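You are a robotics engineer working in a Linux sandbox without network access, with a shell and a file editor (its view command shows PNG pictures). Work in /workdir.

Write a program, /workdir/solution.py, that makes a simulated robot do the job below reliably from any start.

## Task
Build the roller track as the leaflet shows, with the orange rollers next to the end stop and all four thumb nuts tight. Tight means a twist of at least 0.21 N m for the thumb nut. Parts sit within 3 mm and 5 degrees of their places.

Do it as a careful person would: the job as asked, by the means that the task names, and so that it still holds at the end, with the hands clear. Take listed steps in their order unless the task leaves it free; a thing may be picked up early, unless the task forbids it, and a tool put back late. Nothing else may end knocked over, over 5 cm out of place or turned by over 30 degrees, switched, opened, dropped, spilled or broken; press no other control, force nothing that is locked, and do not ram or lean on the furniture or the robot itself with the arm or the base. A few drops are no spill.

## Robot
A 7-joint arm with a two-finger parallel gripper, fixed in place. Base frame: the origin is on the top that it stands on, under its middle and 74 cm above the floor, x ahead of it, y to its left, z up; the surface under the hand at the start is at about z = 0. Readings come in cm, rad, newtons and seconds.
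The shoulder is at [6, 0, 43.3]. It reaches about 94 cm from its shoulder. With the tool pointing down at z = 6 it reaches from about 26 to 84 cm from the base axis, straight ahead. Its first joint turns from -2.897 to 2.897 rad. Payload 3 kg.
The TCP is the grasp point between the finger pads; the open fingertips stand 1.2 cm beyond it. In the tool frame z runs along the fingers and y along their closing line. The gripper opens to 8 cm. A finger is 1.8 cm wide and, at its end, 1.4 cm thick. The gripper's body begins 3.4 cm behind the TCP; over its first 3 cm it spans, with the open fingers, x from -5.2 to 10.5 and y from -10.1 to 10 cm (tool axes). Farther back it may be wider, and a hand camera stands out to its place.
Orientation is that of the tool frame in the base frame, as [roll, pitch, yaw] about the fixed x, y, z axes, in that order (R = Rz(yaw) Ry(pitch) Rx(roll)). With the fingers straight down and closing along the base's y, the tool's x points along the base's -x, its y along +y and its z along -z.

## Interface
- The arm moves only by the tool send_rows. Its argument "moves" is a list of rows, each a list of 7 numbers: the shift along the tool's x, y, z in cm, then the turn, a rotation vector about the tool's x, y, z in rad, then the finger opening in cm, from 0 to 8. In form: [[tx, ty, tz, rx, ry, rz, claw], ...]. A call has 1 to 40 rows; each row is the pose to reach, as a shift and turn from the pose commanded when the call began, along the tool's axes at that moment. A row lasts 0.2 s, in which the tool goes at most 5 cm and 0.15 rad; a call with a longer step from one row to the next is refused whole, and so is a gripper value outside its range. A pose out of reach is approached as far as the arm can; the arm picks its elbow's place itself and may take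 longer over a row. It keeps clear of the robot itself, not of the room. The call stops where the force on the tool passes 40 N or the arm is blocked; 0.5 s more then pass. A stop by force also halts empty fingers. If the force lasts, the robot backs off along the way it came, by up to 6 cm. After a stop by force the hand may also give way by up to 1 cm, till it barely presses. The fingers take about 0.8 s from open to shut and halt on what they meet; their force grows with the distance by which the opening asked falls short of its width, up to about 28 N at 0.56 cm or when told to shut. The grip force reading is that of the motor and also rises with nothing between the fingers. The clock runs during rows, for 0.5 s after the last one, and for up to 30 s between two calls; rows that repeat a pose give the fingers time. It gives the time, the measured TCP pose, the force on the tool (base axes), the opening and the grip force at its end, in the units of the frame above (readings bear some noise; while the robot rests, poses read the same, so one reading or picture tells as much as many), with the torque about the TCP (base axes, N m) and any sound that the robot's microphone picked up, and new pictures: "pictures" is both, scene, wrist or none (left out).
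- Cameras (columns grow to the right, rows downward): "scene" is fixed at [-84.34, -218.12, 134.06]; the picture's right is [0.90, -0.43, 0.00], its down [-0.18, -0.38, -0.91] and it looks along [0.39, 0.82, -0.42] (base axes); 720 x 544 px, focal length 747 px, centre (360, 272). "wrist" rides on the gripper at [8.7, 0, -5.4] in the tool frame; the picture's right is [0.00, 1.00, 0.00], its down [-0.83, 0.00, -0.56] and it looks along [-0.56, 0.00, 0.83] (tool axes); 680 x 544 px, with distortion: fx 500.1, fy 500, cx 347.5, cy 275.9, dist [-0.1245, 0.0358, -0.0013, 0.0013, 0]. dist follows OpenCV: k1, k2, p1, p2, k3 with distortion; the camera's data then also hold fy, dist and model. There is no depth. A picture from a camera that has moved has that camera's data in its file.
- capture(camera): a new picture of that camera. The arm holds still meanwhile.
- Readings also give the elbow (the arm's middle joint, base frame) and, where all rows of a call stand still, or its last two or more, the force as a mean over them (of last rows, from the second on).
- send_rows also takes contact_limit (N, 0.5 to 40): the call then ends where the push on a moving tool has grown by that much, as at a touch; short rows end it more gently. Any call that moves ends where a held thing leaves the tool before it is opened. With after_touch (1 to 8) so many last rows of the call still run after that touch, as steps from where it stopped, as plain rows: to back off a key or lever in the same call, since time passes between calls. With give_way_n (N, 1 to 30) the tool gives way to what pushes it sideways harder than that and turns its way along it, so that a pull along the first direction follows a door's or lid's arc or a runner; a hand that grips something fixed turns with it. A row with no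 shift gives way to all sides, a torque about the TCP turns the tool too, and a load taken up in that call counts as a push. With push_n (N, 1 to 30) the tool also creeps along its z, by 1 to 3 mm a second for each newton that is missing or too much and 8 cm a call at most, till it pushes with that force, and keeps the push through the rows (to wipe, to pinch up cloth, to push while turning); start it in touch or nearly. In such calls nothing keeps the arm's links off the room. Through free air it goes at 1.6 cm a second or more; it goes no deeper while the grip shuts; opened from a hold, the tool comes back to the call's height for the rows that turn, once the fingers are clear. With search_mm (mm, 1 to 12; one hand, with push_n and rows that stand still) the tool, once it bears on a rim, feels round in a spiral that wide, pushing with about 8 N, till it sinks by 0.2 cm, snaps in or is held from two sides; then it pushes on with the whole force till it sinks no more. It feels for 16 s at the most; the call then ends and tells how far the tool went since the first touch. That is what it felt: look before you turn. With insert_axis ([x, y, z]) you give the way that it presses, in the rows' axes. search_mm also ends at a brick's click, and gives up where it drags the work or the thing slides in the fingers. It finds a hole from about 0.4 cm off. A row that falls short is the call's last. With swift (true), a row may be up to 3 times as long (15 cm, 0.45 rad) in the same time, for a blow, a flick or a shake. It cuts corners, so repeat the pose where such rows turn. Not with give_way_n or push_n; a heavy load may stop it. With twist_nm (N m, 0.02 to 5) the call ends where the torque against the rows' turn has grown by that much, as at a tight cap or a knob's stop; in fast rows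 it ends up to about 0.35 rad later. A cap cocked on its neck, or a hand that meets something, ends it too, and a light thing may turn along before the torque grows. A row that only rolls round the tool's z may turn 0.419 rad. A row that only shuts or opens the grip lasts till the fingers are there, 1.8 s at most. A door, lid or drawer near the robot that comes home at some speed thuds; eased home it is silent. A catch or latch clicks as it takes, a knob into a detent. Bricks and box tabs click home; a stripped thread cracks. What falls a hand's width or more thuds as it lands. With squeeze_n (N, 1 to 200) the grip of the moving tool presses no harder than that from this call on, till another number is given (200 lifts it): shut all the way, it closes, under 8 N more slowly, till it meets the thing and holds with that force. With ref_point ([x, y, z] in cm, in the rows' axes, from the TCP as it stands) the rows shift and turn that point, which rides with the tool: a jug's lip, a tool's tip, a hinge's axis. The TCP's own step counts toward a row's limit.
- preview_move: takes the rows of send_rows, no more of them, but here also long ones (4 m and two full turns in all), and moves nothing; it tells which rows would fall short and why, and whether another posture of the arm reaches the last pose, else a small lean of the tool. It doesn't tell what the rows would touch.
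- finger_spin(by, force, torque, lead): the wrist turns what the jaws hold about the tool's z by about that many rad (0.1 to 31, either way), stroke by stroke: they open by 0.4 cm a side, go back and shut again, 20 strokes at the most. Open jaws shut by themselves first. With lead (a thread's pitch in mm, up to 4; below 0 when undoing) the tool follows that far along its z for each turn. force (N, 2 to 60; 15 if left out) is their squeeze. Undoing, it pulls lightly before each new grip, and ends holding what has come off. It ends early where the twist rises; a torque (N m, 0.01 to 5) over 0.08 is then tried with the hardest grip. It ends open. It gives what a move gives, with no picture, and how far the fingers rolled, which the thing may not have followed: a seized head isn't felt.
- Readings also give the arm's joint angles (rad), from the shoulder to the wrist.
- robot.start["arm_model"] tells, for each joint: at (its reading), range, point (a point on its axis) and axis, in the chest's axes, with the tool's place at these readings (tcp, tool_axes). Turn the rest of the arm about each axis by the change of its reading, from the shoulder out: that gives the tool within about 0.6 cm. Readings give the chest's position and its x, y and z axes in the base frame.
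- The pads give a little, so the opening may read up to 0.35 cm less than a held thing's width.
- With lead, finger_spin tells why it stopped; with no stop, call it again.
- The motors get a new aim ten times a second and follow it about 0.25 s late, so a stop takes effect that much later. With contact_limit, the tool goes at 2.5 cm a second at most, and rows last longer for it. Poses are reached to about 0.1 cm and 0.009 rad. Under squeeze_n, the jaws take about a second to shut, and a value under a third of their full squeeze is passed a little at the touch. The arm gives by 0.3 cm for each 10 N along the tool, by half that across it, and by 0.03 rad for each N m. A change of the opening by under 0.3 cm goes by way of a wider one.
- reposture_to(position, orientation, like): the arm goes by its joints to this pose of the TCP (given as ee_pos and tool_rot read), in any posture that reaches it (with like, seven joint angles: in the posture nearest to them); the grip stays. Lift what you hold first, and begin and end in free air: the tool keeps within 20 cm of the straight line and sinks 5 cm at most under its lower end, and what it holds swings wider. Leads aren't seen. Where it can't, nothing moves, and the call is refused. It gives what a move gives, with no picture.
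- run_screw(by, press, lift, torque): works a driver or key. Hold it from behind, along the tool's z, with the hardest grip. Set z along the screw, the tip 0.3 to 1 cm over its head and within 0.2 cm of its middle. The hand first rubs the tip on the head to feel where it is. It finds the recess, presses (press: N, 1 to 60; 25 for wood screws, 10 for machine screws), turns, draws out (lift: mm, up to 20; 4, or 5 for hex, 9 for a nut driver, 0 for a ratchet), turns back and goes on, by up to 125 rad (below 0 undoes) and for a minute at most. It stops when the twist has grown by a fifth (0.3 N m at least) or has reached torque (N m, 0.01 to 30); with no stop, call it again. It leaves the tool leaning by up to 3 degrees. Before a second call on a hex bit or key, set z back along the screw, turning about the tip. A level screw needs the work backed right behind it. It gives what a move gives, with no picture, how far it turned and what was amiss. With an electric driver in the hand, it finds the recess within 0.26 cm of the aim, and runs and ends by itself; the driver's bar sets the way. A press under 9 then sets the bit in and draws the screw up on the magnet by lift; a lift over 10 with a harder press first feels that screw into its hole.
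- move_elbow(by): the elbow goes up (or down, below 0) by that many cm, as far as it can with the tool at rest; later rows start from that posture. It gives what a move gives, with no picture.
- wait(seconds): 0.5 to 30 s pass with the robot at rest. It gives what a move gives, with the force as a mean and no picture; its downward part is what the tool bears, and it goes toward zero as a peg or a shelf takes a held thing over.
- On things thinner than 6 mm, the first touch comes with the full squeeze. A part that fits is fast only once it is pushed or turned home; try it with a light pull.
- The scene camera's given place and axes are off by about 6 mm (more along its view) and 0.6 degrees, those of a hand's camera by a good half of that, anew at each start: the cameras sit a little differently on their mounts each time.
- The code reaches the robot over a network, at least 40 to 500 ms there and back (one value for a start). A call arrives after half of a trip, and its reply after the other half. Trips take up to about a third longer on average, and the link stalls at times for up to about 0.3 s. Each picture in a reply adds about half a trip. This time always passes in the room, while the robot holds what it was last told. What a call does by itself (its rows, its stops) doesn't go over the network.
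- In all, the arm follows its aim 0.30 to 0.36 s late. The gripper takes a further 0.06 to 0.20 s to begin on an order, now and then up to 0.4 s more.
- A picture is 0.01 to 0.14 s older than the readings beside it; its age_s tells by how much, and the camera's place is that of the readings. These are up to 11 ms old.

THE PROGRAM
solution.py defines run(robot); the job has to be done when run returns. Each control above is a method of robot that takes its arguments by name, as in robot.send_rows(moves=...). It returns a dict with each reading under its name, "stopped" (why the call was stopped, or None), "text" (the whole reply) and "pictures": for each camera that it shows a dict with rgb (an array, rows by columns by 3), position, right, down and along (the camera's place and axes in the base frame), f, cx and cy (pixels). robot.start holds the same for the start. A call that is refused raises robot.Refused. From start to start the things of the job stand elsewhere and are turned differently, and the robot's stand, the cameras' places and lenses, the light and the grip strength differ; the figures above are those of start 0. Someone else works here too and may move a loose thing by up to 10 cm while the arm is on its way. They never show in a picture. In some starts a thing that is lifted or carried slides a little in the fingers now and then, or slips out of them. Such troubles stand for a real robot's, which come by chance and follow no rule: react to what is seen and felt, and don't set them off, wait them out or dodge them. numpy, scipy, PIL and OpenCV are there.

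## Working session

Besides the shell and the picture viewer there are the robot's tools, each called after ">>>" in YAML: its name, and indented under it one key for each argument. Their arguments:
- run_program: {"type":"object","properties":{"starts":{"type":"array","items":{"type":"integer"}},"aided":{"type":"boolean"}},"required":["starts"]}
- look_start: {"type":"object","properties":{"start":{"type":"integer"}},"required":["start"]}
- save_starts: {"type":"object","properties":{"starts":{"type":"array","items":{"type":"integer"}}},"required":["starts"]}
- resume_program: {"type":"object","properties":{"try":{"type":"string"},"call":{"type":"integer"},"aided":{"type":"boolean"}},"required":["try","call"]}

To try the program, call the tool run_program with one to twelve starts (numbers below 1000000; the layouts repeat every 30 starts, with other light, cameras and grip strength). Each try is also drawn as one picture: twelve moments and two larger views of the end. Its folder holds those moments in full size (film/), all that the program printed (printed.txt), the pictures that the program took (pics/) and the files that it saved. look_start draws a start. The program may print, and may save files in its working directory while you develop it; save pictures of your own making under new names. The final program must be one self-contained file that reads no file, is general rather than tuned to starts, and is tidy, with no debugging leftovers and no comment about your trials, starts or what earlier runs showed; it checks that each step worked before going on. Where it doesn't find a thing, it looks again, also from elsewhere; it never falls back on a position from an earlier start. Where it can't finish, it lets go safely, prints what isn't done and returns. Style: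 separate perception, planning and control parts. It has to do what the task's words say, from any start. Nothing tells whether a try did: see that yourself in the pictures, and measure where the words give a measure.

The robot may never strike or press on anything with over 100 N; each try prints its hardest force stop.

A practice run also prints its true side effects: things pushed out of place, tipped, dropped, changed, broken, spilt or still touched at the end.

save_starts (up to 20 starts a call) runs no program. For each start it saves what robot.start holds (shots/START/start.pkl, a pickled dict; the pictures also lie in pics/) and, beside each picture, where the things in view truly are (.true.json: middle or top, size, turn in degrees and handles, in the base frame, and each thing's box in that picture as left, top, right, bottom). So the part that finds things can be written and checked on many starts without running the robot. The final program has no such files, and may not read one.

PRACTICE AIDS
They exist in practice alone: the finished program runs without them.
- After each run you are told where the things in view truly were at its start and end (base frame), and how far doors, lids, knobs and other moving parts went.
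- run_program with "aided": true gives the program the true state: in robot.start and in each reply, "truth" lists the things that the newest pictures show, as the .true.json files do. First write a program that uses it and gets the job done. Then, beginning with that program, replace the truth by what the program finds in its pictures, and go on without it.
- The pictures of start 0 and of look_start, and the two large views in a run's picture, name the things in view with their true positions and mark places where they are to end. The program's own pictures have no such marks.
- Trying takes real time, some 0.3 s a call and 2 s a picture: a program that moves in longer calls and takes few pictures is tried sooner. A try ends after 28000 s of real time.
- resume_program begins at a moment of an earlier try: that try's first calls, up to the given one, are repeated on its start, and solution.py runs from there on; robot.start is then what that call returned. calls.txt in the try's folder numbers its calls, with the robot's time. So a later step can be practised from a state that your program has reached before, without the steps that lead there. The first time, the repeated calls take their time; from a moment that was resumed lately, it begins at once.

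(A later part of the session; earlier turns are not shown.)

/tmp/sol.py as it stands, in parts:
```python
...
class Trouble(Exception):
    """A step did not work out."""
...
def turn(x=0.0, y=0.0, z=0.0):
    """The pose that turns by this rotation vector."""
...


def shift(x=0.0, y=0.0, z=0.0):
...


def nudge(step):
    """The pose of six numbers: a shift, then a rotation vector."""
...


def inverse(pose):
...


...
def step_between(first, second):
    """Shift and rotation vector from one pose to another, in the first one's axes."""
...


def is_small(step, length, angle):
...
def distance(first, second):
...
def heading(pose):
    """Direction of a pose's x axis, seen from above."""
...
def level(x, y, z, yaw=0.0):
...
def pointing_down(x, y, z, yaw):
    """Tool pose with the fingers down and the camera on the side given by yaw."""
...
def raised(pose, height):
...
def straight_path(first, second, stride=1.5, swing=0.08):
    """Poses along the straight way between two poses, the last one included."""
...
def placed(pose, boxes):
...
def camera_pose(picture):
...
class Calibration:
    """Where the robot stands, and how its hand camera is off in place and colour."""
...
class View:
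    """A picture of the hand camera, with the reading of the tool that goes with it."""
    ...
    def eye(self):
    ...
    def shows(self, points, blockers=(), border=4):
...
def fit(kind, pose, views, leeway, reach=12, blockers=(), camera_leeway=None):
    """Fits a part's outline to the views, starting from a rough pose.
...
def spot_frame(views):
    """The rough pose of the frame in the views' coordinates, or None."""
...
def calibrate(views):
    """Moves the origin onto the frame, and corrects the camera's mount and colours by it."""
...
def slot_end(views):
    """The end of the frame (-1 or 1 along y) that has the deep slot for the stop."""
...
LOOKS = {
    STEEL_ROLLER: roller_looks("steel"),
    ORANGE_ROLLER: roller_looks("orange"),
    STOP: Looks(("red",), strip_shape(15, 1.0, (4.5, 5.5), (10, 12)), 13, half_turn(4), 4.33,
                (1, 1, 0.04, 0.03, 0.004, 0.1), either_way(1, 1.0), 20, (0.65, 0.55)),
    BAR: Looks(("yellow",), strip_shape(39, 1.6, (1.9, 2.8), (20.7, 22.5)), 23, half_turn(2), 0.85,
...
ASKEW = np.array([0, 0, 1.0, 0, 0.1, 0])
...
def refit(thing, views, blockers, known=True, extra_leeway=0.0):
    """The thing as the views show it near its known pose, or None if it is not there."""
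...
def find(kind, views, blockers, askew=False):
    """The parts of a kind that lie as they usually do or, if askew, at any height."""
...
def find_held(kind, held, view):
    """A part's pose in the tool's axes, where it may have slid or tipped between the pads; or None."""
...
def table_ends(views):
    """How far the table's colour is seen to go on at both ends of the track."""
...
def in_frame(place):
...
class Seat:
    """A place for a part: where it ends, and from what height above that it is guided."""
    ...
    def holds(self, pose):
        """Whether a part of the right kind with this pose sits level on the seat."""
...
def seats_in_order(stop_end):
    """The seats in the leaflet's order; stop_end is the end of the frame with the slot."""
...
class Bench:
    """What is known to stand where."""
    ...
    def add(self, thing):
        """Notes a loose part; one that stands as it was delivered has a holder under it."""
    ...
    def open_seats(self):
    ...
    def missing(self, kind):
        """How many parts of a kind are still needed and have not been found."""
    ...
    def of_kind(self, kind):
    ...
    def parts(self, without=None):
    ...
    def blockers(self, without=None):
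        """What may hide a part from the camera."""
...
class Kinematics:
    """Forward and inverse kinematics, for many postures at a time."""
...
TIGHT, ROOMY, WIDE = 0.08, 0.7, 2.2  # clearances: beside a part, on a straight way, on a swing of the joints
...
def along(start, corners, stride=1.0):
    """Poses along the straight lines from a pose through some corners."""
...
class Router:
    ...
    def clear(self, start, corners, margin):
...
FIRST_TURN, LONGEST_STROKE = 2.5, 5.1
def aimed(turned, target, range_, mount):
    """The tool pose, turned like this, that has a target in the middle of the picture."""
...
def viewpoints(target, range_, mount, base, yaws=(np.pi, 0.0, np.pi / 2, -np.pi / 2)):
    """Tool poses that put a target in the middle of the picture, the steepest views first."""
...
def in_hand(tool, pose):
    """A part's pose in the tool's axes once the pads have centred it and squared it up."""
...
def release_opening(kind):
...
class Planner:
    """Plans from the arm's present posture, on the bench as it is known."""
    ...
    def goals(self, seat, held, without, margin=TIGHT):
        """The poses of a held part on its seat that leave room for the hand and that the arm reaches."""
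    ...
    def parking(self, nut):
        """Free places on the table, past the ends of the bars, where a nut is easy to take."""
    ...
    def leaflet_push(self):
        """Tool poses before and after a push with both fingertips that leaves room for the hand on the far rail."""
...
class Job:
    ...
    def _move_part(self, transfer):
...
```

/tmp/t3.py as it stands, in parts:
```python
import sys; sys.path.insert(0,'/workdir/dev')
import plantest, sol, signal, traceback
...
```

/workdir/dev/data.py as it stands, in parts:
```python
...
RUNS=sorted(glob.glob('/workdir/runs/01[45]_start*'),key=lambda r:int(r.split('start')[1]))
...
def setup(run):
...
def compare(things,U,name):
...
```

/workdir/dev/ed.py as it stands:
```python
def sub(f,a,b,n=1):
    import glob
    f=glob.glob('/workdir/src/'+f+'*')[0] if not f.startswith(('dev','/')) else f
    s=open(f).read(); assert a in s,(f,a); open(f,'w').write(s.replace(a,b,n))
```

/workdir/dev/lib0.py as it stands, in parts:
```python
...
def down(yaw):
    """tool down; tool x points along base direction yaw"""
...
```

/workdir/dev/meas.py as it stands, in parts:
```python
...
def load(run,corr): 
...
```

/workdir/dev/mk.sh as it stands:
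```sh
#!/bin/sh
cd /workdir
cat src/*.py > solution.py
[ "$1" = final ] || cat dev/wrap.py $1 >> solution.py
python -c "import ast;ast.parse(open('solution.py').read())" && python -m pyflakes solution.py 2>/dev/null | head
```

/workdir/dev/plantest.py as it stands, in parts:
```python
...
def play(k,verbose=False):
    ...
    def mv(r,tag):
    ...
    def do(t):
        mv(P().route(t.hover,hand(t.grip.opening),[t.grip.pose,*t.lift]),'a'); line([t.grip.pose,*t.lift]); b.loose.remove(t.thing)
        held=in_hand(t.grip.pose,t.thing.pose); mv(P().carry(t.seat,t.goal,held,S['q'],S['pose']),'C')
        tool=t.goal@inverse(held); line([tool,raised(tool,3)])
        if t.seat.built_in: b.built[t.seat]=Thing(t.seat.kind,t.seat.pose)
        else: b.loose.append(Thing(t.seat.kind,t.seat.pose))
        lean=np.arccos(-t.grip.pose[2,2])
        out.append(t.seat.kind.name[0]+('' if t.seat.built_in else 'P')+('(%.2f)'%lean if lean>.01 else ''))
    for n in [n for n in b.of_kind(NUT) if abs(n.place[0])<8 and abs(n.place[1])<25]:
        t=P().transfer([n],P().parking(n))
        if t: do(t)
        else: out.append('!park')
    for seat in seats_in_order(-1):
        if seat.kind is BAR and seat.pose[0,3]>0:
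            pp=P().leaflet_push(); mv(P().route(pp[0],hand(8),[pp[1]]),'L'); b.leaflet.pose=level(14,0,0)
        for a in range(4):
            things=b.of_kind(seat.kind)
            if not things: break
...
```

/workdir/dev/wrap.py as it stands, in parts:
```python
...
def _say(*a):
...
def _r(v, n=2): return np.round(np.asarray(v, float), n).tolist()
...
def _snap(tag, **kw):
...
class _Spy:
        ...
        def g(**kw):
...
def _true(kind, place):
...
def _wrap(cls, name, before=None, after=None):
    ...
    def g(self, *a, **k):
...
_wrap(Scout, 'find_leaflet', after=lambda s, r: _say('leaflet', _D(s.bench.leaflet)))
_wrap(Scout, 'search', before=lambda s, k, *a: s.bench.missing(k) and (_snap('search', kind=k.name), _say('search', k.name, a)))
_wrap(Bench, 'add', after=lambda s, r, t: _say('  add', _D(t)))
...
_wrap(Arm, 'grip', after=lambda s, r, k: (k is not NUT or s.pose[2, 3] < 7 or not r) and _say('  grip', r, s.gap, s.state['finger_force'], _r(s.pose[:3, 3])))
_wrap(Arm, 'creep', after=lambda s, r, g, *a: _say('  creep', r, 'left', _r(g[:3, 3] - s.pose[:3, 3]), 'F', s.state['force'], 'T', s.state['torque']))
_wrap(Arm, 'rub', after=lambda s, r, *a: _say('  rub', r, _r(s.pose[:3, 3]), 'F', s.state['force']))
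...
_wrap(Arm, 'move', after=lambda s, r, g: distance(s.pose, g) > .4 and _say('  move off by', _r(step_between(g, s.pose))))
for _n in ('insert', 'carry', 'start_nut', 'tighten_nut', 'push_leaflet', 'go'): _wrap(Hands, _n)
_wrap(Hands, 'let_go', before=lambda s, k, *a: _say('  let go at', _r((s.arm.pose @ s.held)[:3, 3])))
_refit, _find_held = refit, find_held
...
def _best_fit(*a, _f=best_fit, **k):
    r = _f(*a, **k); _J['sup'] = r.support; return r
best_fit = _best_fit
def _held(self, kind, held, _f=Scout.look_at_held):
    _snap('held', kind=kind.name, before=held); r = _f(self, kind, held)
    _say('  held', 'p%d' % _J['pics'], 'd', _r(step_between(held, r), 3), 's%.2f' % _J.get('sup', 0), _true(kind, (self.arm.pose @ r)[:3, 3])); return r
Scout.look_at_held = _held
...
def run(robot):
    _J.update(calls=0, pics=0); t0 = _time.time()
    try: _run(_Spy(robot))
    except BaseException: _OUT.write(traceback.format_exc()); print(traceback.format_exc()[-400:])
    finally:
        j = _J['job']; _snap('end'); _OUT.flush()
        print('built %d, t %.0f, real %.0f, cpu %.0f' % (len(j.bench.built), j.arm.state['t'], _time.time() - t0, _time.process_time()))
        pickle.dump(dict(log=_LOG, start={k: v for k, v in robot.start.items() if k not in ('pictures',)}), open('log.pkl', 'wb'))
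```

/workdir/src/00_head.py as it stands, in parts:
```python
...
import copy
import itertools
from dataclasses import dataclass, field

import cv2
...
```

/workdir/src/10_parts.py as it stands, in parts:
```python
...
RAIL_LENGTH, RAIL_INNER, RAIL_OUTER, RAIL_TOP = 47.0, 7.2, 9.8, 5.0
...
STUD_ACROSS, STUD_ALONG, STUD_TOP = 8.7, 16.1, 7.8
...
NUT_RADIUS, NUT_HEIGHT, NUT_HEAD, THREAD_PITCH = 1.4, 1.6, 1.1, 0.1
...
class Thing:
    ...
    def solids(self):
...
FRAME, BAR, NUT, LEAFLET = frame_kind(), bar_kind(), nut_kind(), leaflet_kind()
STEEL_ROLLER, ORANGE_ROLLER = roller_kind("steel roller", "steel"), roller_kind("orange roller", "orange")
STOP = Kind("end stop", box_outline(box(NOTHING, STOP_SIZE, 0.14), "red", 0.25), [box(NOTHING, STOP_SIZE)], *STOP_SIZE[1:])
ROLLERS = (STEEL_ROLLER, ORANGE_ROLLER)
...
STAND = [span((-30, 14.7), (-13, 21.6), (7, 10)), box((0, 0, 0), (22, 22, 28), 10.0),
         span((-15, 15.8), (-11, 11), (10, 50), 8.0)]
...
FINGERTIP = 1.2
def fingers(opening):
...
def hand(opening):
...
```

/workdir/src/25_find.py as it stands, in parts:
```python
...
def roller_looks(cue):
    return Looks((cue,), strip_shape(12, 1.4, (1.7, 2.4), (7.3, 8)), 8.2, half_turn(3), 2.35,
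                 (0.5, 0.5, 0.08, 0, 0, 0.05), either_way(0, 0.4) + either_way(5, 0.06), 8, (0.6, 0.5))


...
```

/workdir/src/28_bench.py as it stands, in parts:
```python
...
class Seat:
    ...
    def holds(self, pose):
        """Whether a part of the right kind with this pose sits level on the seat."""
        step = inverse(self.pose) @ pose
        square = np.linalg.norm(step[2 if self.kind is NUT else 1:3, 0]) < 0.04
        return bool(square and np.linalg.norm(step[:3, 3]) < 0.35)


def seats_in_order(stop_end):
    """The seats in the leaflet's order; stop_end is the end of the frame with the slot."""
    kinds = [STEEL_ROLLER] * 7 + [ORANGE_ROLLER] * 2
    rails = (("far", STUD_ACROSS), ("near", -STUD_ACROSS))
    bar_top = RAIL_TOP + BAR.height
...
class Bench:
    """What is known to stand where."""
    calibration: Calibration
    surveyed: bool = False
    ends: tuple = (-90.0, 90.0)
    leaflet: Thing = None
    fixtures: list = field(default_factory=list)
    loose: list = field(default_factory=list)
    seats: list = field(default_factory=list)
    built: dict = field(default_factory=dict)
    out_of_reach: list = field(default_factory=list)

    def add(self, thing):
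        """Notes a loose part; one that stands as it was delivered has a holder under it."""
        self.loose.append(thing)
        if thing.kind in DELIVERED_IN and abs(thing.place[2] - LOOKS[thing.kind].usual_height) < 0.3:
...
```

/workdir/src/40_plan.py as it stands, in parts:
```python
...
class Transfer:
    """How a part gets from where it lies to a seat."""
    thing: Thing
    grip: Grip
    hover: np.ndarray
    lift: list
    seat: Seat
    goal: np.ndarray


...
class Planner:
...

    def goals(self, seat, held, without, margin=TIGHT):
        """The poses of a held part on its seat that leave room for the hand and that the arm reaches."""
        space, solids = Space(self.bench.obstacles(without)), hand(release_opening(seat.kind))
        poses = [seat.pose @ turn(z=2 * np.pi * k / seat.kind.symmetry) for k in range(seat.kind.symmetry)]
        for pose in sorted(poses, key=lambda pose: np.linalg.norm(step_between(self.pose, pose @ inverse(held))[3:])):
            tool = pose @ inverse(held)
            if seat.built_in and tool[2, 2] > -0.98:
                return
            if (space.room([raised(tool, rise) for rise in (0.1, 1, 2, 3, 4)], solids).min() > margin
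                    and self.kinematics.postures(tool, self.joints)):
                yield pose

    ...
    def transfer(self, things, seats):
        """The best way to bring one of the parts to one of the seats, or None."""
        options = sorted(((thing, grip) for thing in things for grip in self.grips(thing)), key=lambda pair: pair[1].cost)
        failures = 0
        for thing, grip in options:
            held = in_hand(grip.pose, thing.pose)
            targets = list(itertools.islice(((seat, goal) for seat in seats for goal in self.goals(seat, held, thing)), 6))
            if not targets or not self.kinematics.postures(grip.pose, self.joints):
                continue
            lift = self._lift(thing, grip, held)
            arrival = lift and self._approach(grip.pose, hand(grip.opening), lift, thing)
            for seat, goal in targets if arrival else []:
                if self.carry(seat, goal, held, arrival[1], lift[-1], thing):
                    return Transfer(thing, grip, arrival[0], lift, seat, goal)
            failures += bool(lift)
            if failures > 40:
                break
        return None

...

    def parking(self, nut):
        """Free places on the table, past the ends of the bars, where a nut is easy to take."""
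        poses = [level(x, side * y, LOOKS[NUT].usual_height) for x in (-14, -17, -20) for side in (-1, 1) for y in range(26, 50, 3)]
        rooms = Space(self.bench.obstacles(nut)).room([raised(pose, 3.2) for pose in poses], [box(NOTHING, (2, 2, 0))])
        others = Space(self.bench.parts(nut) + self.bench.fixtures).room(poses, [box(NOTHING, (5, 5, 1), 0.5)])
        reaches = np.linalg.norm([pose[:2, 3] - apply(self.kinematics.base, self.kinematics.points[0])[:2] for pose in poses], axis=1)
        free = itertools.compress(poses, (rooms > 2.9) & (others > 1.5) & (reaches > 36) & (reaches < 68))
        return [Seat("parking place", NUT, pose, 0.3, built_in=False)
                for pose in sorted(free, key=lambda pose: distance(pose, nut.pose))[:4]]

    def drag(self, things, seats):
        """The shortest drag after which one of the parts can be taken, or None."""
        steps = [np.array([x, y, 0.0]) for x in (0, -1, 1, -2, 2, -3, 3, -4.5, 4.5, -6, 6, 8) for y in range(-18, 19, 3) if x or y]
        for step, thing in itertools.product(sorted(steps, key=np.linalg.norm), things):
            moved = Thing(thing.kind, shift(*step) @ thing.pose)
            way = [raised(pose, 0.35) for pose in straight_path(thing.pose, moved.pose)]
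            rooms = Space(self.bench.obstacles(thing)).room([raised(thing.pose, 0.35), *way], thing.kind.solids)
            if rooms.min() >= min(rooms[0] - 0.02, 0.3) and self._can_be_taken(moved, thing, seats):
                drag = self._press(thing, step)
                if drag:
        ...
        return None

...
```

```bash
cd /workdir; cat > src/50_arm.py <<'EOF'


# =============================================================================
# Control: moving the arm
# =============================================================================

class Slipped(Trouble):
    """The held part has left the fingers."""


class OutOfReach(Trouble):
    def __init__(self, pose):
        super().__init__("the arm does not reach a pose")
        self.pose = pose


def pose_of(reply):
    pose = shift(*reply["ee_pos"])
    pose[:3, :3] = Rotation.from_euler("xyz", reply["tool_rot"]).as_matrix()
    return pose


def eased_path(first, second, stride, swing):
    """Poses along a straight way that begins and ends at half speed."""
    step = step_between(first, second)
    count = int(np.ceil(max(np.linalg.norm(step[:3]) / stride, np.linalg.norm(step[3:]) / swing, 1)))
    return [first @ nudge(step * min(k + 0.5, count) / count) for k in range(count + 1)]


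class Arm:
    """The robot's controls in track coordinates. Every call checks that a held part is still there."""
    MOST_ROWS = 40

    def __init__(self, robot, calibration):
        self.robot, self.calibration, self.state = robot, calibration, robot.start
        self.mount = inverse(pose_of(self.state)) @ camera_pose(self.state["pictures"]["wrist"])
        self.opening, self.load = 8.0, None
        self._command = pose_of(self.state)

    @property
    def base(self):
        return self.calibration.base @ shift(*self.calibration.tool_offset)

    @property
    def pose(self):
        return self.base @ pose_of(self.state)

    @property
    def aim(self):
        """The pose that the robot's rows count from: what it was last told, corrected by the readings."""
        return self.base @ self._command

    @property
    def joints(self):
        return np.array(self.state["joint angles"])

    @property
    def gap(self):
        return self.state["finger_gap"]

    @property
    def twist(self):
        """The torque with which the tool turns something about its own z axis."""
        return -float(np.dot(self.state["torque"], pose_of(self.state)[:3, 2]))

    @property
    def push(self):
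        """The force with which the tool pushes along its own z axis."""
        return -float(np.dot(self.state["force"], pose_of(self.state)[:3, 2]))

    def _call(self, control, aim, **arguments):
        """Runs a control that should end at the aim, and tells whether it was stopped."""
        try:
            self.state = control(**arguments)
        except self.robot.Refused as refusal:
            raise OutOfReach(aim) from refusal
        stopped = bool(self.state["stopped"])
        lag = step_between(aim, self.pose)
        followed = not stopped and "push_n" not in arguments and is_small(lag, 0.3, 0.03)
        self._command = inverse(self.base) @ aim @ nudge(lag * (0.5 if followed else 1.0))
        if self.load and (self.gap < 0.6 * self.load.width - 0.1 or "left the tool" in self.state["text"]):
            kind, self.load = self.load, None
            raise Slipped(f"the {kind.name} slipped out of the fingers")
        return stopped

    def _send(self, steps, **options):
        rows = [[*map(float, step), float(self.opening)] for step in steps]
        return self._call(self.robot.send_rows, self.aim @ nudge(steps[-1]), moves=rows, **options)

    def through(self, poses, **options):
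        """Moves through poses that lie a row apart, and tells whether that was stopped."""
        for first in range(0, len(poses), self.MOST_ROWS):
            if self._send([step_between(self.aim, pose) for pose in poses[first:first + self.MOST_ROWS]], **options):
                return True
        return False

    def move(self, goal):
        """Goes straight to a pose through free air."""
        if is_small(step_between(self.aim, goal), 0.02, 0.002):
            return
        pace = 0.7 if self.load else 1.0
        stopped = self.through(eased_path(self.aim, goal, 3.5 * pace, 0.13 * pace))
        if stopped or not is_small(step_between(self.pose, goal), 0.8, 0.05):
            raise OutOfReach(goal)

    def swing(self, goal, posture):
        told = inverse(self.base) @ goal
        if self._call(self.robot.reposture_to, goal, position=told[:3, 3].tolist(), like=posture.tolist(),
                      orientation=Rotation.from_matrix(told[:3, :3]).as_euler("xyz").tolist()):
            raise OutOfReach(goal)

    def travel(self, route):
        for leg in route.legs:
            if leg.posture is None:
                self.move(leg.pose)
            else:
                self.swing(leg.pose, leg.posture)

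    def settle(self, goal):
        """Goes to a pose, and takes out what the readings show of an error."""
        self.move(goal)
        for _ in range(3):
            if is_small(step_between(self.pose, goal), 0.09, 0.006):
                return
            self.through([goal])
        if not is_small(step_between(self.pose, goal), 0.3, 0.025):
            raise OutOfReach(goal)

    def retreat(self, length):
        """Draws the tool back along its own axis, as far as that goes."""
        self.through(eased_path(self.aim, self.aim @ shift(z=-length), 2.0, 0.1))

    def creep(self, poses, limit):
        """Goes slowly through some poses, and tells whether a touch ended that."""
        return self.through(poses, contact_limit=limit)

    def rub(self, corners, push, stride):
        """Moves through some corners while the tool keeps pushing along its z axis."""
        return self.through(along(self.aim, corners, stride), push_n=push)

    def feel_for_hole(self):
        return self._send([np.zeros(6)] * 5, push_n=8.0, search_mm=4.0)

    def roll(self, angle, lead=0.0, **options):
        """Turns about the tool's z axis, going forward by the lead for each whole turn."""
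        angles = np.linspace(0, angle, int(np.ceil(abs(angle) / 0.32)) + 1)[1:]
        return self._send([np.array([0, 0, lead * share / (2 * np.pi), 0, 0, share]) for share in angles], **options)

    def rest(self):
        self._call(self.robot.wait, self.aim, seconds=0.5)

    def open_to(self, opening):
        self.load = None
        for _ in range(2):
            if abs(opening - self.opening) > 0.01 or abs(opening - self.gap) > 0.3:
                self.opening = opening
                self._send([np.zeros(6)])

    def grip(self, kind):
        """Shuts the fingers, and tells whether they hold something as wide as this kind of part."""
        self.opening = 0.0
        self._send([np.zeros(6)] * 2)
        self.load = kind if -0.4 < self.gap - kind.width < 0.3 else None
        return self.load is not None

    def look(self):
        picture = self.robot.capture(camera="wrist")["pictures"]["wrist"]
        return View(picture, pose_of(self.state), self.gap, self.calibration)
EOF
cat > src/55_scout.py <<'EOF'


# =============================================================================
# Control: getting about and looking round
# =============================================================================

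OVERVIEW = [(-6, -42), (-6, -21), (-6, 0), (-6, 21), (-6, 42), (-22, 42)]
CLOSER_VIEW = [*[(2, y) for y in range(-45, 50, 15)], *[(-17, y) for y in range(45, -50, -15)],
               (-32, -40), (-32, 35), (-32, 52), (-12, 56)]


class Scout:
    """Takes the camera round, and keeps the bench up to date with what it shows."""

    def __init__(self, arm, kinematics, bench):
        self.arm, self.kinematics, self.bench = arm, kinematics, bench

    def planner(self):
        self.kinematics.base = self.arm.base
        return Planner(self.kinematics, self.bench, self.arm.joints, self.arm.aim)

    def travel(self, plan):
        """Takes the route that plan(planner) gives, or a new one where the arm falls short; tells whether it arrived."""
        for _ in range(4):
            route = plan(self.planner())
            if route is None:
                break
            try:
                self.arm.travel(route)
                return True
            except OutOfReach as trouble:
                self.bench.out_of_reach.append(trouble.pose)
        return False

    def go(self, goal, opening, then=()):
        """Brings the empty hand to a pose, and tells whether it arrived."""
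        self.arm.open_to(min(opening, self.arm.opening))
        arrived = self.travel(lambda planner: planner.route(goal, hand(opening), then))
        if arrived:
            self.arm.open_to(opening)
        return arrived

    def look_from(self, poses):
        """A list with the view from the first of the poses that can be reached; else an empty one."""
        return [self.arm.look()] if any(self.go(pose, 8.0) for pose in poses) else []

    def look_at(self, places, range_):
        return [view for place in places
                for view in self.look_from(viewpoints(np.r_[place, 0][:3], range_, self.arm.mount, self.arm.base))]

    def survey(self):
        """Finds the frame, and then everything round it."""
        self._find_frame()
        views = self.look_at(OVERVIEW, 46)
        frame = fit(FRAME, np.eye(4), views, (1, 1, 0, 0, 0, 0.03), 14)
        self.bench.calibration.base = inverse(frame.pose) @ self.bench.calibration.base
        self.bench.ends = table_ends(views)
        self.find_leaflet()
        self.bench.surveyed = True
        for end, yaw in itertools.product((1, -1), np.pi * np.array([0.5, 1.0, 1.5, 0.0])):
            views += self.look_from([pointing_down(0, end * 17.5, 14, yaw)])
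        if calibrate(views) < 0.5:
            raise Trouble("the frame does not look as it should")
        self.bench.seats = seats_in_order(slot_end(views))
        self.find_leaflet()
        for kind in LOOKS:
            self._note(kind, views)
        self.search()

    def _find_frame(self):
        self.arm.retreat(max(0.0, 42 - self.arm.aim[2, 3]))
        views = []
        for place in ((38, 0), (32, -28), (32, 28), (52, 0), (10, -42), (10, 42)):
            views += self.look_at([place], 60)
            frame = spot_frame(views) if views else None
            if frame is not None:
                self.bench.calibration.base = inverse(frame)
                self.bench.out_of_reach.clear()
                return
        raise Trouble("the blue frame is nowhere to be seen")

    def find_leaflet(self):
        views = []
        for y, range_, slant in ((0, 42, 0.2), (0, 52, 0.35), (-12, 42, 0.2), (12, 42, 0.2)):
            pose = aimed(pointing_down(0, 0, 0, np.pi) @ turn(y=slant), np.array([14, y, 8]), range_, self.arm.mount)
            views += self.look_from([pose])
            leaflet = find_leaflet(views, FRAME.solids) if views else None
            if leaflet:
                self.bench.leaflet = leaflet
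                return
        raise Trouble("the leaflet is nowhere to be seen")

    def _note(self, kind, views, askew=False):
        """Adds the parts of a kind that the views show and that were missing."""
        bench = self.bench
        if views and bench.missing(kind):
            known = [*bench.loose, *bench.built.values()]
            found = [thing for thing in find(kind, views, bench.blockers(), askew) if not any(map(thing.meets, known))]
            for thing in found[:bench.missing(kind)]:
                bench.add(thing)

    def search(self, near=None):
        """Looks for the missing parts: first round a place, then all over the table."""
        rounds = [(OVERVIEW, 50), (CLOSER_VIEW, 33)]
        if near is not None:
            rounds = [([near[:2] + step for step in ((0, 0), (0, -9), (0, 9))], 38), *rounds]
        for places, range_ in rounds:
            if any(map(self.bench.missing, LOOKS)):
                views = self.look_at(places, range_)
                for askew, kind in itertools.product((False, True), LOOKS):
                    self._note(kind, views, askew)

    def look_again(self, thing):
        """Corrects a part's pose by a new picture, and tells whether it was there."""
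        found = refit(thing, [self.arm.look()], self.bench.blockers(thing))
        if found:
            thing.pose = found.pose
        return found is not None

    def look_at_held(self, kind, held):
        """A part's pose in the tool's axes, as a new picture shows it."""
        for _ in range(2):
            found = find_held(kind, held, self.arm.look())
            if found is not None:
                return found
            self.arm.rest()
        raise Trouble(f"the {kind.name} has slid too far in the fingers")

    def confirms(self, seat, views):
        """Whether the part on a seat is seen to sit as it should, in these views or else from elsewhere."""
        thing = self.bench.built[seat]
        for range_ in (None, 26, 34):
            views = self.look_at([thing.place], range_) if range_ else views
            found = refit(thing, views, self.bench.blockers(thing), extra_leeway=ASKEW / 2)
            if found and seat.holds(found.pose):
                return True
        return False

    def inspect(self):
        """Looks over what has been built, and returns the seats whose parts do not sit as they should."""
        views = self.look_at([(0, y, RAIL_TOP) for y in (-15, 0, 15)], 30) if self.bench.built else []
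        return [seat for seat in self.bench.built if not self.confirms(seat, views)]
EOF
cat > src/60_job.py <<'EOF'


# =============================================================================
# Control: handling the parts
# =============================================================================

TIGHT_ENOUGH = 0.31  # N m; well over the 0.21 that is asked for
TURNING_HEIGHT = RAIL_TOP + BAR.height + FINGERTIP + 0.35
TRIAL_OFFSETS = ((0, 0), (0, 0), (0.13, 0), (-0.13, 0), (0, 0.12), (0, -0.12))


class Lost(Trouble):
    """A part is not where it was thought to be."""

    def __init__(self, thing):
        super().__init__(f"the {thing.kind.name} is not where it was")
        self.thing = thing


class Hands:
    """Takes, sets down, drags and turns single parts."""

    def __init__(self, arm, scout, bench):
        self.arm, self.scout, self.bench = arm, scout, bench
        self.held, self.origin = np.eye(4), None

    @property
    def part(self):
        """The pose of the held part."""
        return self.arm.pose @ self.held

    def _go(self, goal, opening, then):
        if not self.scout.go(goal, opening, then):
            raise OutOfReach(goal)

    def _correction(self, thing):
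        """How a part lies now against how it was thought to, by a look from close by."""
        before = thing.pose
        if not self.scout.look_again(thing):
            raise Lost(thing)
        if not is_small(step_between(before, thing.pose), 0.7, 0.06):
            raise Trouble(f"the {thing.kind.name} has moved")
        return thing.pose @ inverse(before)

    def _look_at_held(self):
        self.held = self.scout.look_at_held(self.arm.load, self.held)

    def take(self, transfer):
        arm, thing = self.arm, transfer.thing
        self._go(transfer.hover, transfer.grip.opening, [transfer.grip.pose, *transfer.lift])
        correction = self._correction(thing)
        grip = correction @ transfer.grip.pose
        arm.settle(grip @ shift(z=-(FINGERTIP + thing.kind.height / 2 + 0.4)))
        arm.creep(straight_path(arm.aim, grip, 0.35), 8.0)
        if distance(arm.pose, grip) > 0.4:
            raise OutOfReach(transfer.grip.pose)
        if not arm.grip(thing.kind):
            arm.open_to(transfer.grip.opening)
            raise Lost(thing)
        self.held = in_hand(arm.pose, thing.pose)
        self.origin = Seat("place it came from", thing.kind, self.part, transfer.lift[0][2, 3] - grip[2, 3], False)
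        self.bench.loose.remove(thing)
        for corner in transfer.lift:
            arm.move(correction @ corner)
        self._look_at_held()

    def carry(self, seat):
        """Brings the held part to just above a seat, and returns the pose that it is to have there."""
        for goal in itertools.islice(self.scout.planner().goals(seat, self.held), 6):
            if self.scout.travel(lambda planner: planner.carry(seat, goal, self.held, planner.joints, planner.pose)):
                return goal
        raise Trouble(f"there is no clear way for the {seat.kind.name}")

    def _line_up(self, seat, goal, clearance):
        self._look_at_held()
        self.arm.settle(raised(goal, seat.entry + clearance) @ inverse(self.held))

    def _lower(self, seat, goal):
        """Lowers the held part until it bears, and tells whether it is down.

        A bar sways about the stud next to the hand on the way, so that its other hole finds its stud too.
        """
        poses = straight_path(self.arm.aim, raised(goal, -0.3) @ inverse(self.held), 0.13)
        if seat.kind is BAR and seat.built_in:
            stud = min((goal @ shift(side * STUD_ALONG) for side in (-1, 1)), key=lambda pose: distance(pose, poses[0]))
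            poses[3:19] = [stud @ turn(z=0.008 * np.sin(k * np.pi / 4)) @ inverse(stud) @ pose
                           for k, pose in enumerate(poses[3:19], 1)][:max(0, len(poses) - 6)]
        self.arm.creep(poses, 5.0)
        return self.part[2, 3] < goal[2, 3] + 0.25

    def insert(self, seat, goal):
        """Lowers the held part onto its seat; where it catches, it is eased to and fro, then tried afresh."""
        arm = self.arm
        for offset in TRIAL_OFFSETS:
            self._line_up(seat, goal @ shift(*offset), 0.5)
            if not self._lower(seat, goal @ shift(*offset)):
                arm.rub([shift(*(0.18 * side * goal[:3, axis])) @ arm.aim for axis in (1, 0) for side in (-1, 1, 0)], 3.5, 0.08)
                if self.part[2, 3] < goal[2, 3] + seat.entry - 0.5:
                    self._lower(seat, level(*self.part[:2, 3], goal[2, 3], heading(goal)))
            self._look_at_held()
            if seat.holds(self.part):
                return
            arm.move(raised(arm.aim, seat.entry + 0.6))
        raise Trouble(f"the {seat.kind.name} does not go onto its seat")

    def set_down(self, seat, goal):
        """Lowers the held part until it bears on whatever is there."""
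        self.arm.settle(raised(goal, seat.entry + 0.5) @ inverse(self.held))
        self._lower(seat, goal)

    def let_go(self):
        self.arm.open_to(release_opening(self.arm.load) if self.arm.load else max(self.arm.opening, self.arm.gap + 0.5))
        self.arm.retreat(6.0)

    def start_nut(self, seat, goal):
        """Sets the held nut on its stud and turns it, until a light pull shows that the thread has taken."""
        arm = self.arm
        for _ in range(4):
            self._line_up(seat, goal, 0.4)
            arm.feel_for_hole()
            if self.part[2, 3] < goal[2, 3] + seat.entry - 0.22:
                axis = shift(*self.part[:3, 3])
                arm.through([axis @ turn(z=-angle) @ inverse(axis) @ arm.aim
                             for angle in np.linspace(0, FIRST_TURN, 19)[1:]], push_n=3.0)
                if arm.creep(straight_path(arm.aim, raised(arm.aim, 0.6), 0.06), 7.0):
                    return
                goal = goal @ turn(z=0.0)
            arm.move(raised(goal, seat.entry + 1.0) @ inverse(self.held))
        raise Trouble("the thumb nut does not go onto its stud")

    def _regrip_nut(self, seat):
        """Turns the open hand back as far as it can go and grips the nut; returns the idle twist and the stroke."""
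        arm, opening = self.arm, release_opening(NUT)
        arm.open_to(opening)
        arm.move(pointing_down(*seat.pose[:2, 3], TURNING_HEIGHT, heading(arm.aim)))
        back = self.scout.planner().stroke(arm.aim, hand(opening), -LONGEST_STROKE)
        if back:
            arm.roll(back)
        arm.settle(pointing_down(*seat.pose[:2, 3], TURNING_HEIGHT, heading(arm.aim)))
        idle = arm.twist
        if not arm.grip(NUT):
            raise Trouble("the thumb nut is not on its stud")
        return idle, self.scout.planner().stroke(arm.aim, hand(opening), LONGEST_STROKE)

    def tighten_nut(self, seat):
        """Runs a nut down stroke by stroke, then tightens it in small steps until the twist is enough."""
        arm, turned = self.arm, 0.0
        while turned < 2.5 * 2 * np.pi * seat.entry / THREAD_PITCH:
            idle, stroke = self._regrip_nut(seat)
            if stroke < 0.5:
                raise Trouble("the hand has no room to turn the thumb nut")
            turned += stroke
            arm.roll(stroke - 0.3, THREAD_PITCH, twist_nm=0.2)
            for _ in range(10):
                if arm.twist - idle < 0.1:
                    break
                if arm.twist - idle > TIGHT_ENOUGH:
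                    arm.rest()
                    if arm.twist - idle > TIGHT_ENOUGH - 0.03:
                        return
                arm.roll(0.09)
        raise Trouble("the thumb nut does not get tight")

    def drag(self, drag):
        """Draws a part over the table, and notes where it should be then."""
        arm, thing = self.arm, drag.thing
        self._go(drag.hover, 0.0, [drag.touch, drag.end])
        correction = self._correction(thing)
        touch, step = correction @ drag.touch, drag.end[:3, 3] - drag.touch[:3, 3]
        try:
            arm.settle(touch @ shift(z=-0.7))
        except OutOfReach as trouble:
            raise OutOfReach(drag.touch) from trouble
        if not arm.creep(straight_path(arm.aim, touch @ shift(z=0.6), 0.12), 5.0):
            raise Lost(thing)
        arm.rub([shift(*step) @ arm.aim], 9.0, 0.6)
        thing.pose = shift(*step) @ thing.pose
        arm.retreat(4.0)

    def push_leaflet(self):
        """Slides the leaflet back a little, where it leaves no room for the hand over the far rail."""
        push = self.scout.planner().leaflet_push()
        if push:
            before, after = push
            self._go(before, 8.0, [after])
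            self.arm.creep(straight_path(before, after, 0.25), 15.0)
            self.arm.move(before)
            self.scout.find_leaflet()
        self.bench.leaflet_pushed = True


# =============================================================================
# The job
# =============================================================================

TRIES = 12  # for each seat


class Job:
    def __init__(self, robot):
        self.bench = Bench(Calibration())
        self.arm = Arm(robot, self.bench.calibration)
        self.scout = Scout(self.arm, Kinematics(robot.start), self.bench)
        self.hands = Hands(self.arm, self.scout, self.bench)

    def build(self):
        """Fills the seats in their order, and looks over the work before it is covered and at the end."""
        self.scout.survey()
        tries = dict.fromkeys(self.bench.seats, TRIES)
        for kinds in ((*ROLLERS, STOP), (*ROLLERS, STOP, BAR, NUT)):
            while seats := [seat for seat in self.bench.open_seats() if seat.kind in kinds]:
                tries[seats[0]] -= 1
                if tries[seats[0]] < 0:
                    raise Trouble(f"the {seats[0].name} could not be fitted")
                self._try(seats[0])
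                if seats[-1] in self.bench.built:
                    self._reopen(self.scout.inspect())

    def _try(self, seat):
        """Takes one step towards filling a seat, and sets things right after trouble."""
        try:
            self._advance(seat)
        except Trouble as trouble:
            print(f"Trouble with the {seat.name}: {trouble}.")
            if isinstance(trouble, OutOfReach):
                self.bench.out_of_reach.append(trouble.pose)
            if isinstance(trouble, Lost):
                self.bench.loose.remove(trouble.thing)
            self.free_hand()
            self.scout.search(trouble.thing.place if isinstance(trouble, Lost) else self.hands.part[:3, 3])
            if isinstance(trouble, Slipped):
                self._reopen(self.scout.inspect())

    def free_hand(self):
        """Puts a held part back where it came from or, failing that, down where it is; then draws back."""
        hands = self.hands
        if self.arm.load and not any(seat.kind is NUT and distance(seat.pose, hands.part) < 0.9 for seat in self.bench.seats):
            try:
                hands.set_down(hands.origin, hands.carry(hands.origin))
            except Trouble:
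                if self.arm.load:
                    hands.lower_to_touch()
        hands.let_go()

    def _reopen(self, seats):
        """Takes parts that do not sit right for loose ones again, and looks how they lie."""
        for seat in seats:
            print(f"The {seat.name} does not sit right.")
            del self.bench.built[seat]
        for seat in seats:
            self.scout.search(seat.pose[:3, 3])

    def _advance(self, seat):
        """Does the next thing that a seat needs: fits a part, or first brings one to where it can be taken."""
        bench, hands, planner = self.bench, self.hands, self.scout.planner()
        things = bench.of_kind(seat.kind)
        if not things:
            raise Trouble(f"no {seat.kind.name} is to be seen")
        if seat.kind is BAR and not bench.leaflet_pushed:
            return hands.push_leaflet()
        for thing in filter(seat.has_caught, things):
            return self._finish_in_place(seat, thing)
        buried = [nut for nut in bench.of_kind(NUT) if seat.kind in ROLLERS and in_frame(nut.place)]
        strays = [thing for thing in things if in_frame(thing.place)]
        transfer = (planner.to_parking(buried) or planner.transfer(strays, [seat]) or planner.transfer(things, [seat])
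                    or planner.to_parking(things if seat.kind is NUT else []))
        if transfer:
            return self._move_part(transfer)
        drag = planner.drag(things, [seat]) if seat.kind in (BAR, NUT) else None
        if drag is None:
            bench.out_of_reach.clear()
            raise Trouble(f"the hand cannot get at a {seat.kind.name}")
        hands.drag(drag)
        if not refit_from_above(drag.thing):
            raise Lost(drag.thing)


def run(robot):
    job = Job(robot)
    try:
        job.build()
    except Trouble as trouble:
        print(f"Stopped: {trouble}.")
EOF
```

```text
(no output)
```

```bash
cd /workdir; cat > /tmp/e2.py <<'EOF'
import sys; sys.path.insert(0,'/workdir/dev')
from ed import sub
s=open('/workdir/src/60_job.py').read()
i=s.index('    def free_hand(self):'); 
s=s[:i]+'''    def _reopen(self, seats):
        """Takes parts that do not sit right for loose ones again, and looks how they lie."""
        for seat in seats:
            print(f"The {seat.name} does not sit right.")
            del self.bench.built[seat]
        for seat in seats:
            self.scout.search(seat.pose[:3, 3])

    def _advance(self, seat):
        """Does the next thing that a seat needs: fits a part, or first brings one to where it can be taken."""
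        bench, hands, planner = self.bench, self.hands, self.scout.planner()
        things = bench.of_kind(seat.kind)
        if not things:
            raise Trouble(f"no {seat.kind.name} is to be seen")
        if seat.kind is BAR and not bench.leaflet_pushed:
            return hands.push_leaflet()
        for thing in filter(seat.has_caught, things):
            return self._finish(seat, thing)
        buried = [nut for nut in bench.of_kind(NUT) if seat.kind in ROLLERS and in_frame(nut.place)]
        strays = [thing for thing in things if in_frame(thing.place)]
        transfer = (planner.to_parking(buried) or planner.transfer(strays, [seat]) or planner.transfer(things, [seat])
                    or planner.to_parking(things if seat.kind is NUT else []))
        if transfer:
            thing = hands.bring(transfer)
            return self._finish(seat, thing) if transfer.seat is seat else hands.let_go()
        drag = planner.drag(things, [seat]) if seat.kind in (BAR, NUT) else None
        if drag is None:
            bench.out_of_reach.clear()
            raise Trouble(f"the hand cannot get at a {seat.kind.name}")
        hands.drag(drag)
        bench.loose.remove(drag.thing)
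        return self.scout.search(drag.thing.place)

    def _finish(self, seat, thing):
        """Tightens a part on its seat if it is a nut, lets go of it and checks how it sits."""
        if seat.kind is NUT:
            self.hands.tighten_nut(seat, thing)
        self.hands.let_go()
        self.bench.loose.remove(thing)
        self.bench.built[seat] = thing
        self.bench.out_of_reach.clear()
        if not self.scout.confirms(seat, [self.arm.look()]):
            self._reopen([seat])


def run(robot):
    job = Job(robot)
    try:
        job.build()
    except Trouble as trouble:
        undone = ", ".join(seat.name for seat in job.bench.open_seats()) or "the whole track"
        print(f"Stopped, as {trouble}. Not done: {undone}.")
    else:
        print("The roller track is built.")
'''
open('/workdir/src/60_job.py','w').write(s)
sub('60','self.free_hand()','self.hands.free()')
sub('60','''    def set_down(self, seat, goal):
        """Lowers the held part until it bears on whatever is there."""
        self.arm.settle(raised(goal, seat.entry + 0.5) @ inverse(self.held))
        self._lower(seat, goal)

    def let_go(self):
        self.arm.open_to(release_opening(self.arm.load) if self.arm.load else max(self.arm.opening, self.arm.gap + 0.5))
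        self.arm.retreat(6.0)
''','''    def bring(self, transfer):
        """Takes a part and sets it on a seat, where it is noted and still held."""
        seat = transfer.seat
        self.take(transfer)
        goal = self.carry(seat)
        if seat.kind is NUT and seat.built_in:
            self.start_nut(seat, goal)
        else:
            self.insert(seat, goal)
        thing, self.origin = Thing(seat.kind, goal), None
        self.bench.add(thing)
        return thing

    def let_go(self):
        arm = self.arm
        arm.open_to(release_opening(arm.load) if arm.load else max(arm.opening, min(arm.gap + 0.5, 8.0)))
        arm.retreat(6.0)

    def _put_back(self):
        goal = self.carry(self.origin)
        with suppress(Trouble):
            self._look_at_held()
        self.arm.settle(raised(goal, self.origin.entry + 0.5) @ inverse(self.held))
        self._lower(self.origin, goal)

    def _put_down(self):
        self.arm.creep(straight_path(self.arm.aim, raised(self.arm.aim, FINGERTIP - self.arm.aim[2, 3]), 0.3), 4.0)

    def free(self):
        """Puts a carried part back where it came from or, failing that, down where it is; then draws back."""
        for way in (self._put_back, self._put_down):
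            with suppress(Trouble):
                if self.arm.load and self.origin:
                    way()
                break
        self.let_go()
''')
sub('60','''                goal = goal @ turn(z=0.0)
''','')
sub('60','''    def tighten_nut(self, seat):
        """Runs a nut down stroke by stroke, then tightens it in small steps until the twist is enough."""
        arm, turned = self.arm, 0.0
''','''    def tighten_nut(self, seat, nut):
        """Runs a nut down stroke by stroke, then tightens it in small steps until the twist is enough."""
        arm, turned = self.arm, 0.0
        if not arm.load:
            poses = [pointing_down(*nut.place[:2], TURNING_HEIGHT, yaw) for yaw in np.pi * np.array([1.0, 0.5, 1.5, 0.0])]
            if not any(self.scout.go(raised(pose, 3.0), release_opening(NUT), [pose]) for pose in poses):
                raise Trouble("the hand cannot get at the thumb nut")
''')
sub('60','''        if push:
            before, after = push
            self._go(before, 8.0, [after])
            self.arm.creep(straight_path(before, after, 0.25), 15.0)
            self.arm.move(before)
            self.scout.find_leaflet()
        self.bench.leaflet_pushed = True
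''','''        if push:
            self._go(push[0], 8.0, push[1:])
        self.bench.leaflet_pushed = True
        if push:
            self.arm.creep(straight_path(*push, 0.25), 15.0)
            self.arm.move(push[0])
            self.scout.find_leaflet()
''')
sub('28','''    leaflet: Thing = None
''','''    leaflet: Thing = None
    leaflet_pushed: bool = False
''')
sub('28','''step[:3, 3]) < 0.35)
''','''step[:3, 3]) < 0.35)

    def has_caught(self, thing):
        """Whether a loose part already sits on the seat or, being a nut, anywhere on its stud."""
        rise = np.clip(thing.place[2] - self.pose[2, 3], 0, self.entry) if self.kind is NUT else 0.0
        return self.holds(raised(thing.pose, -rise))
''')
sub('00','import itertools\n','import itertools\nfrom contextlib import suppress\n')
sub('40','''    seat: Seat
    goal: np.ndarray
''','''    seat: Seat
''')
sub('40','lift, seat, goal)','lift, seat)')
sub('40','def goals(self, seat, held, without, margin=TIGHT):','def goals(self, seat, held, without=None):')
sub('40','solids).min() > margin\n','solids).min() > TIGHT\n')
sub('40','''    def drag(self, things, seats):''','''    def to_parking(self, nuts):
        """The way to bring one of the nuts to a parking place, or None."""
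        return next(filter(None, (self.transfer([nut], self.parking(nut)) for nut in nuts)), None)

    def drag(self, things, seats):''')
sub('40','def parking(self','def _parking(self'); sub('40','self.parking(nut)','self._parking(nut)')
sub('dev/plantest.py','P().parking(n)','P()._parking(n)',9)
sub('dev/plantest.py','''held=in_hand(t.grip.pose,t.thing.pose); mv(P().carry(t.seat,t.goal,held,S['q'],S['pose']),'C')''','''held=in_hand(t.grip.pose,t.thing.pose); t.goal,r=next(((g,r) for g in P().goals(t.seat,held) for r in [P().carry(t.seat,g,held,S['q'],S['pose'])] if r),(t.seat.pose,None)); mv(r,'C')''')
# wrapper
w='dev/wrap.py'
sub(w,"""_wrap(Scout, 'search', before=lambda s, k, *a: s.bench.missing(k) and (_snap('search', kind=k.name), _say('search', k.name, a)))""",
"""_wrap(Scout, 'search', before=lambda s, *a: any(map(s.bench.missing, LOOKS)) and (_snap('search'), _say('search', [k.name for k in LOOKS if s.bench.missing(k)], a and _r(a[0]))))""")
sub(w,"""_r(g[:3, 3] - s.pose[:3, 3]), 'F', s.state['force'], 'T'""","""_r(g[-1][:3, 3] - s.pose[:3, 3]), 'F', s.state['force'], 'T'""")
sub(w,"""'tighten_nut', 'push_leaflet', 'go'): _wrap(Hands, _n)
_wrap(Hands, 'let_go', before=lambda s, k, *a: _say('  let go at', _r((s.arm.pose @ s.held)[:3, 3])))""",
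"""'tighten_nut', 'push_leaflet', 'bring'): _wrap(Hands, _n)
_wrap(Arm, 'settle', after=lambda s, r, g: distance(s.pose, g) > .12 and _say('  settle off by', _r(step_between(g, s.pose), 3)))
_wrap(Hands, '_put_back', before=lambda s: _say(' PUT BACK')); _wrap(Hands, '_put_down', before=lambda s: _say(' PUT DOWN'))
_wrap(Scout, 'inspect', after=lambda s, r: _say('INSPECT', [x.name for x in r]))
_wrap(Hands, 'let_go', before=lambda s: _say('  let go at', _r(s.part[:3, 3])))
def _confirms(self, seat, views, _f=Scout.confirms):
    _J['fits'] = []; _snap('confirm', seat=seat.name); r = _f(self, seat, views); fits = _J['fits']
    if len(views) == 1 or len(fits) > 1 or not r:
        _say('  confirm', seat.name, r, 'p%d' % _J['pics'], [(_r(step_between(self.bench.built[seat].pose, f.pose)), round(f.support, 2)) for f in fits], _true(seat.kind, seat.pose[:3, 3]))
    return r
Scout.confirms = _confirms""")
sub(w,"r = _f(*a, **k); _J['sup'] = r.support; return r","r = _f(*a, **k); _J['sup'] = r.support; _J.setdefault('fits', []).append(r); return r")
sub(w,"""    _snap('held', kind=kind.name, before=held); r = _f(self, kind, held)
    _say('  held', 'p%d' % _J['pics'], 'd', _r(step_between(held, r), 3), 's%.2f' % _J.get('sup', 0), _true(kind, (self.arm.pose @ r)[:3, 3])); return r""",
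"""    _snap('held', kind=kind.name, before=held); r = _f(self, kind, held)
    _say('  held', 'p%d' % _J['pics'], 'd', _r(step_between(held, r)[[0, 1, 2, 4]], 3), _true(kind, (self.arm.pose @ r)[:3, 3])); return r""")
sub(w,"print('built %d,","print('built %d,")
EOF
python /tmp/e2.py; dev/mk.sh; OMP_NUM_THREADS=1 python /tmp/t3.py 4 13; python - <<'EOF'
import sys; sys.path.insert(0,'/workdir/dev')
from data import *
for run in RUNS:
    V,cal,U,st,allv=setup(run); bl=FRAME.solids[:2]+placed(cal.base,STAND[:1])
    print(run[-8:],compare(find(STEEL_ROLLER,allv,bl),U,'steel'),compare(find(ORANGE_ROLLER,allv,bl),U,'brake')[:60])
EOF
```

```text
4 tP s s s s s s s o o e ~a ~C g D(-3,3|s4 p0.0) g ~C t t t tP(0.50) t 9s
13 tP s s s s s s s o o ~a e ~a g D(-4,3|s0 p0.0) g(0.07) ~a ~C t t t ~C t 9s
4_start1 steel[7] 0.86:(0.00 0.01 0.14) 0.86:(-0.01 0.02 0.16) 0.82:(-0.01 -0.01 0.14) 0.81:(0.05 -0.01 0.11) 0.81:(0.01 0.01 0.13) 0.76:(0.07 0.03 0.32) 0.68:(0.05 0.01 0.06) brake[2] 0.82:(0.04 -0.06 0.13) 0.79:(-0.01 -0.02 0.12)
5_start3 steel[7] 0.86:(0.04 -0.01 -0.01) 0.84:(0.03 -0.01 -0.01) 0.84:(-0.00 -0.03 0.01) 0.84:(0.02 -0.04 -0.00) 0.83:(-0.02 -0.04 -0.01) 0.76:(-0.01 -0.03 0.01) 0.76:(0.00 -0.05 -0.01) brake[2] 0.85:(0.02 -0.09 0.03) 0.63:(-0.01 -0.08 -0.02)
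4_start4 steel[7] 0.89:(-0.01 -0.04 0.07) 0.85:(-0.01 -0.05 0.08) 0.84:(-0.02 -0.04 0.08) 0.82:(-0.01 0.00 0.07) 0.80:(-0.01 -0.07 0.07) 0.75:(-0.01 -0.09 0.07) 0.69:(-0.00 -0.07 0.08) brake[2] 0.80:(-0.02 -0.11 0.11) 0.63:(-0.01 -0.08 0.07)
5_start9 steel[7] 0.90:(0.05 0.02 0.07) 0.86:(0.02 -0.00 0.07) 0.84:(0.04 -0.03 0.05) 0.83:(0.03 -0.04 0.07) 0.81:(0.05 0.00 0.06) 0.77:(0.02 -0.01 0.09) 0.68:(-0.02 0.02 0.07) brake[2] 0.76:(0.04 -0.06 0.05) 0.67:(0.01 -0.01 0.09)
_start12 steel[7] 0.85:(-0.02 0.02 0.00) 0.84:(-0.03 -0.01 0.04) 0.83:(-0.05 0.01 0.04) 0.82:(-0.07 0.02 0.02) 0.75:(-0.05 -0.00 0.02) 0.66:(-0.02 -0.02 -0.03) 0.62:(-0.02 -0.03 0.01) brake[2] 0.76:(-0.06 0.01 0.01) 0.73:(-0.03 -0.01 0.01)
_start13 steel[7] 0.85:(-0.03 -0.02 0.11) 0.84:(-0.01 -0.02 0.07) 0.81:(-0.02 0.04 0.12) 0.81:(-0.02 -0.01 0.12) 0.79:(-0.03 -0.03 0.11) 0.65:(-0.00 -0.04 0.03) 0.62:(0.01 -0.02 0.10) brake[2] 0.81:(-0.02 0.04 0.06) 0.78:(-0.03 0.07 0.10)
_start16 steel[7] 0.89:(-0.02 -0.00 0.11) 0.84:(-0.02 -0.03 0.12) 0.84:(-0.03 -0.05 0.09) 0.82:(-0.04 -0.00 0.10) 0.82:(-0.03 -0.03 0.06) 0.67:(0.04 0.08 0.04) 0.64:(0.04 0.07 0.07) brake[2] 0.85:(-0.04 -0.02 0.11) 0.79:(-0.04 0.02 0.09)
_start17 steel[7] 0.87:(0.03 -0.01 0.04) 0.86:(0.03 -0.04 0.05) 0.85:(0.02 -0.02 0.02) 0.85:(-0.01 -0.03 0.05) 0.79:(0.04 -0.05 0.03) 0.77:(0.02 -0.06 0.02) 0.76:(0.03 -0.04 0.03) brake[2] 0.76:(0.03 -0.10 0.06) 0.65:(0.01 -0.04 0.04)
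_start18 steel[7] 0.87:(0.01 -0.03 0.12) 0.86:(0.01 -0.02 0.11) 0.83:(0.01 -0.05 0.10) 0.81:(0.01 -0.01 0.10) 0.77:(-0.00 -0.03 0.06) 0.66:(0.07 0.04 0.02) 0.65:(0.08 0.02 0.11) brake[2] 0.84:(-0.01 -0.06 0.09) 0.79:(0.01 -0.01 0.09)
_start19 steel[7] 0.87:(0.02 -0.01 0.09) 0.85:(-0.02 -0.00 0.14) 0.85:(-0.02 -0.03 0.12) 0.84:(-0.01 -0.04 0.13) 0.81:(-0.01 -0.02 0.12) 0.68:(0.04 -0.02 0.08) 0.64:(0.04 -0.00 0.11) brake[2] 0.82:(-0.02 -0.05 0.11) 0.82:(0.03 -0.08 0.11)
_start20 steel[7] 0.90:(0.06 0.03 0.03) 0.88:(0.00 -0.01 0.06) 0.87:(0.06 -0.00 0.04) 0.87:(0.03 -0.04 0.04) 0.86:(0.01 -0.04 0.05) 0.81:(0.01 -0.03 0.05) 0.76:(0.01 -0.02 0.06) brake[2] 0.77:(0.03 -0.06 0.05) 0.61:(0.00 -0.03 0.04)
_start23 steel[7] 0.89:(-0.00 0.05 0.03) 0.89:(0.01 -0.07 0.05) 0.87:(0.01 -0.06 0.05) 0.85:(-0.01 -0.06 0.02) 0.85:(-0.01 -0.03 0.03) 0.70:(-0.00 -0.06 0.15) 0.68:(-0.01 -0.07 -0.02) brake[2] 0.83:(-0.01 -0.01 0.01) 0.81:(0.00 0.02 0.04)
_start27 steel[7] 0.85:(-0.00 0.02 0.03) 0.84:(-0.00 -0.01 0.06) 0.83:(0.00 -0.04 0.05) 0.83:(0.01 -0.01 0.01) 0.79:(-0.00 0.00 0.03) 0.70:(0.02 -0.01 0.00) 0.65:(0.02 0.01 0.03) brake[2] 0.85:(0.01 -0.06 0.05) 0.78:(-0.01 -0.02 0.02)
```

```bash
cd /workdir; python - <<'EOF'
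import sys; sys.path.insert(0,'/workdir/dev')
from data import *
import sol, dataclasses
for k in ROLLERS: LOOKS[k]=dataclasses.replace(LOOKS[k],support=(0.25,0.25))
for run in RUNS:
    V,cal,U,st,allv=setup(run); bl=FRAME.solids[:2]+placed(cal.base,STAND[:1])
    print(run[-8:],[x for k,n in ((STEEL_ROLLER,'steel'),(ORANGE_ROLLER,'brake')) for x in compare(find(k,allv,bl),U,n).replace(') ',')|').split('|') if 'X' in x])
EOF
```

```text
4_start1 []
5_start3 []
4_start4 []
5_start9 []
_start12 []
_start13 []
_start16 []
_start17 []
_start18 []
_start19 []
_start20 []
_start23 []
_start27 []
```

```bash
cd /workdir; sed -i 's/8, (0.6, 0.5))/8, (0.52, 0.5))/' src/25_find.py; dev/mk.sh
```

```text
(no output)
```

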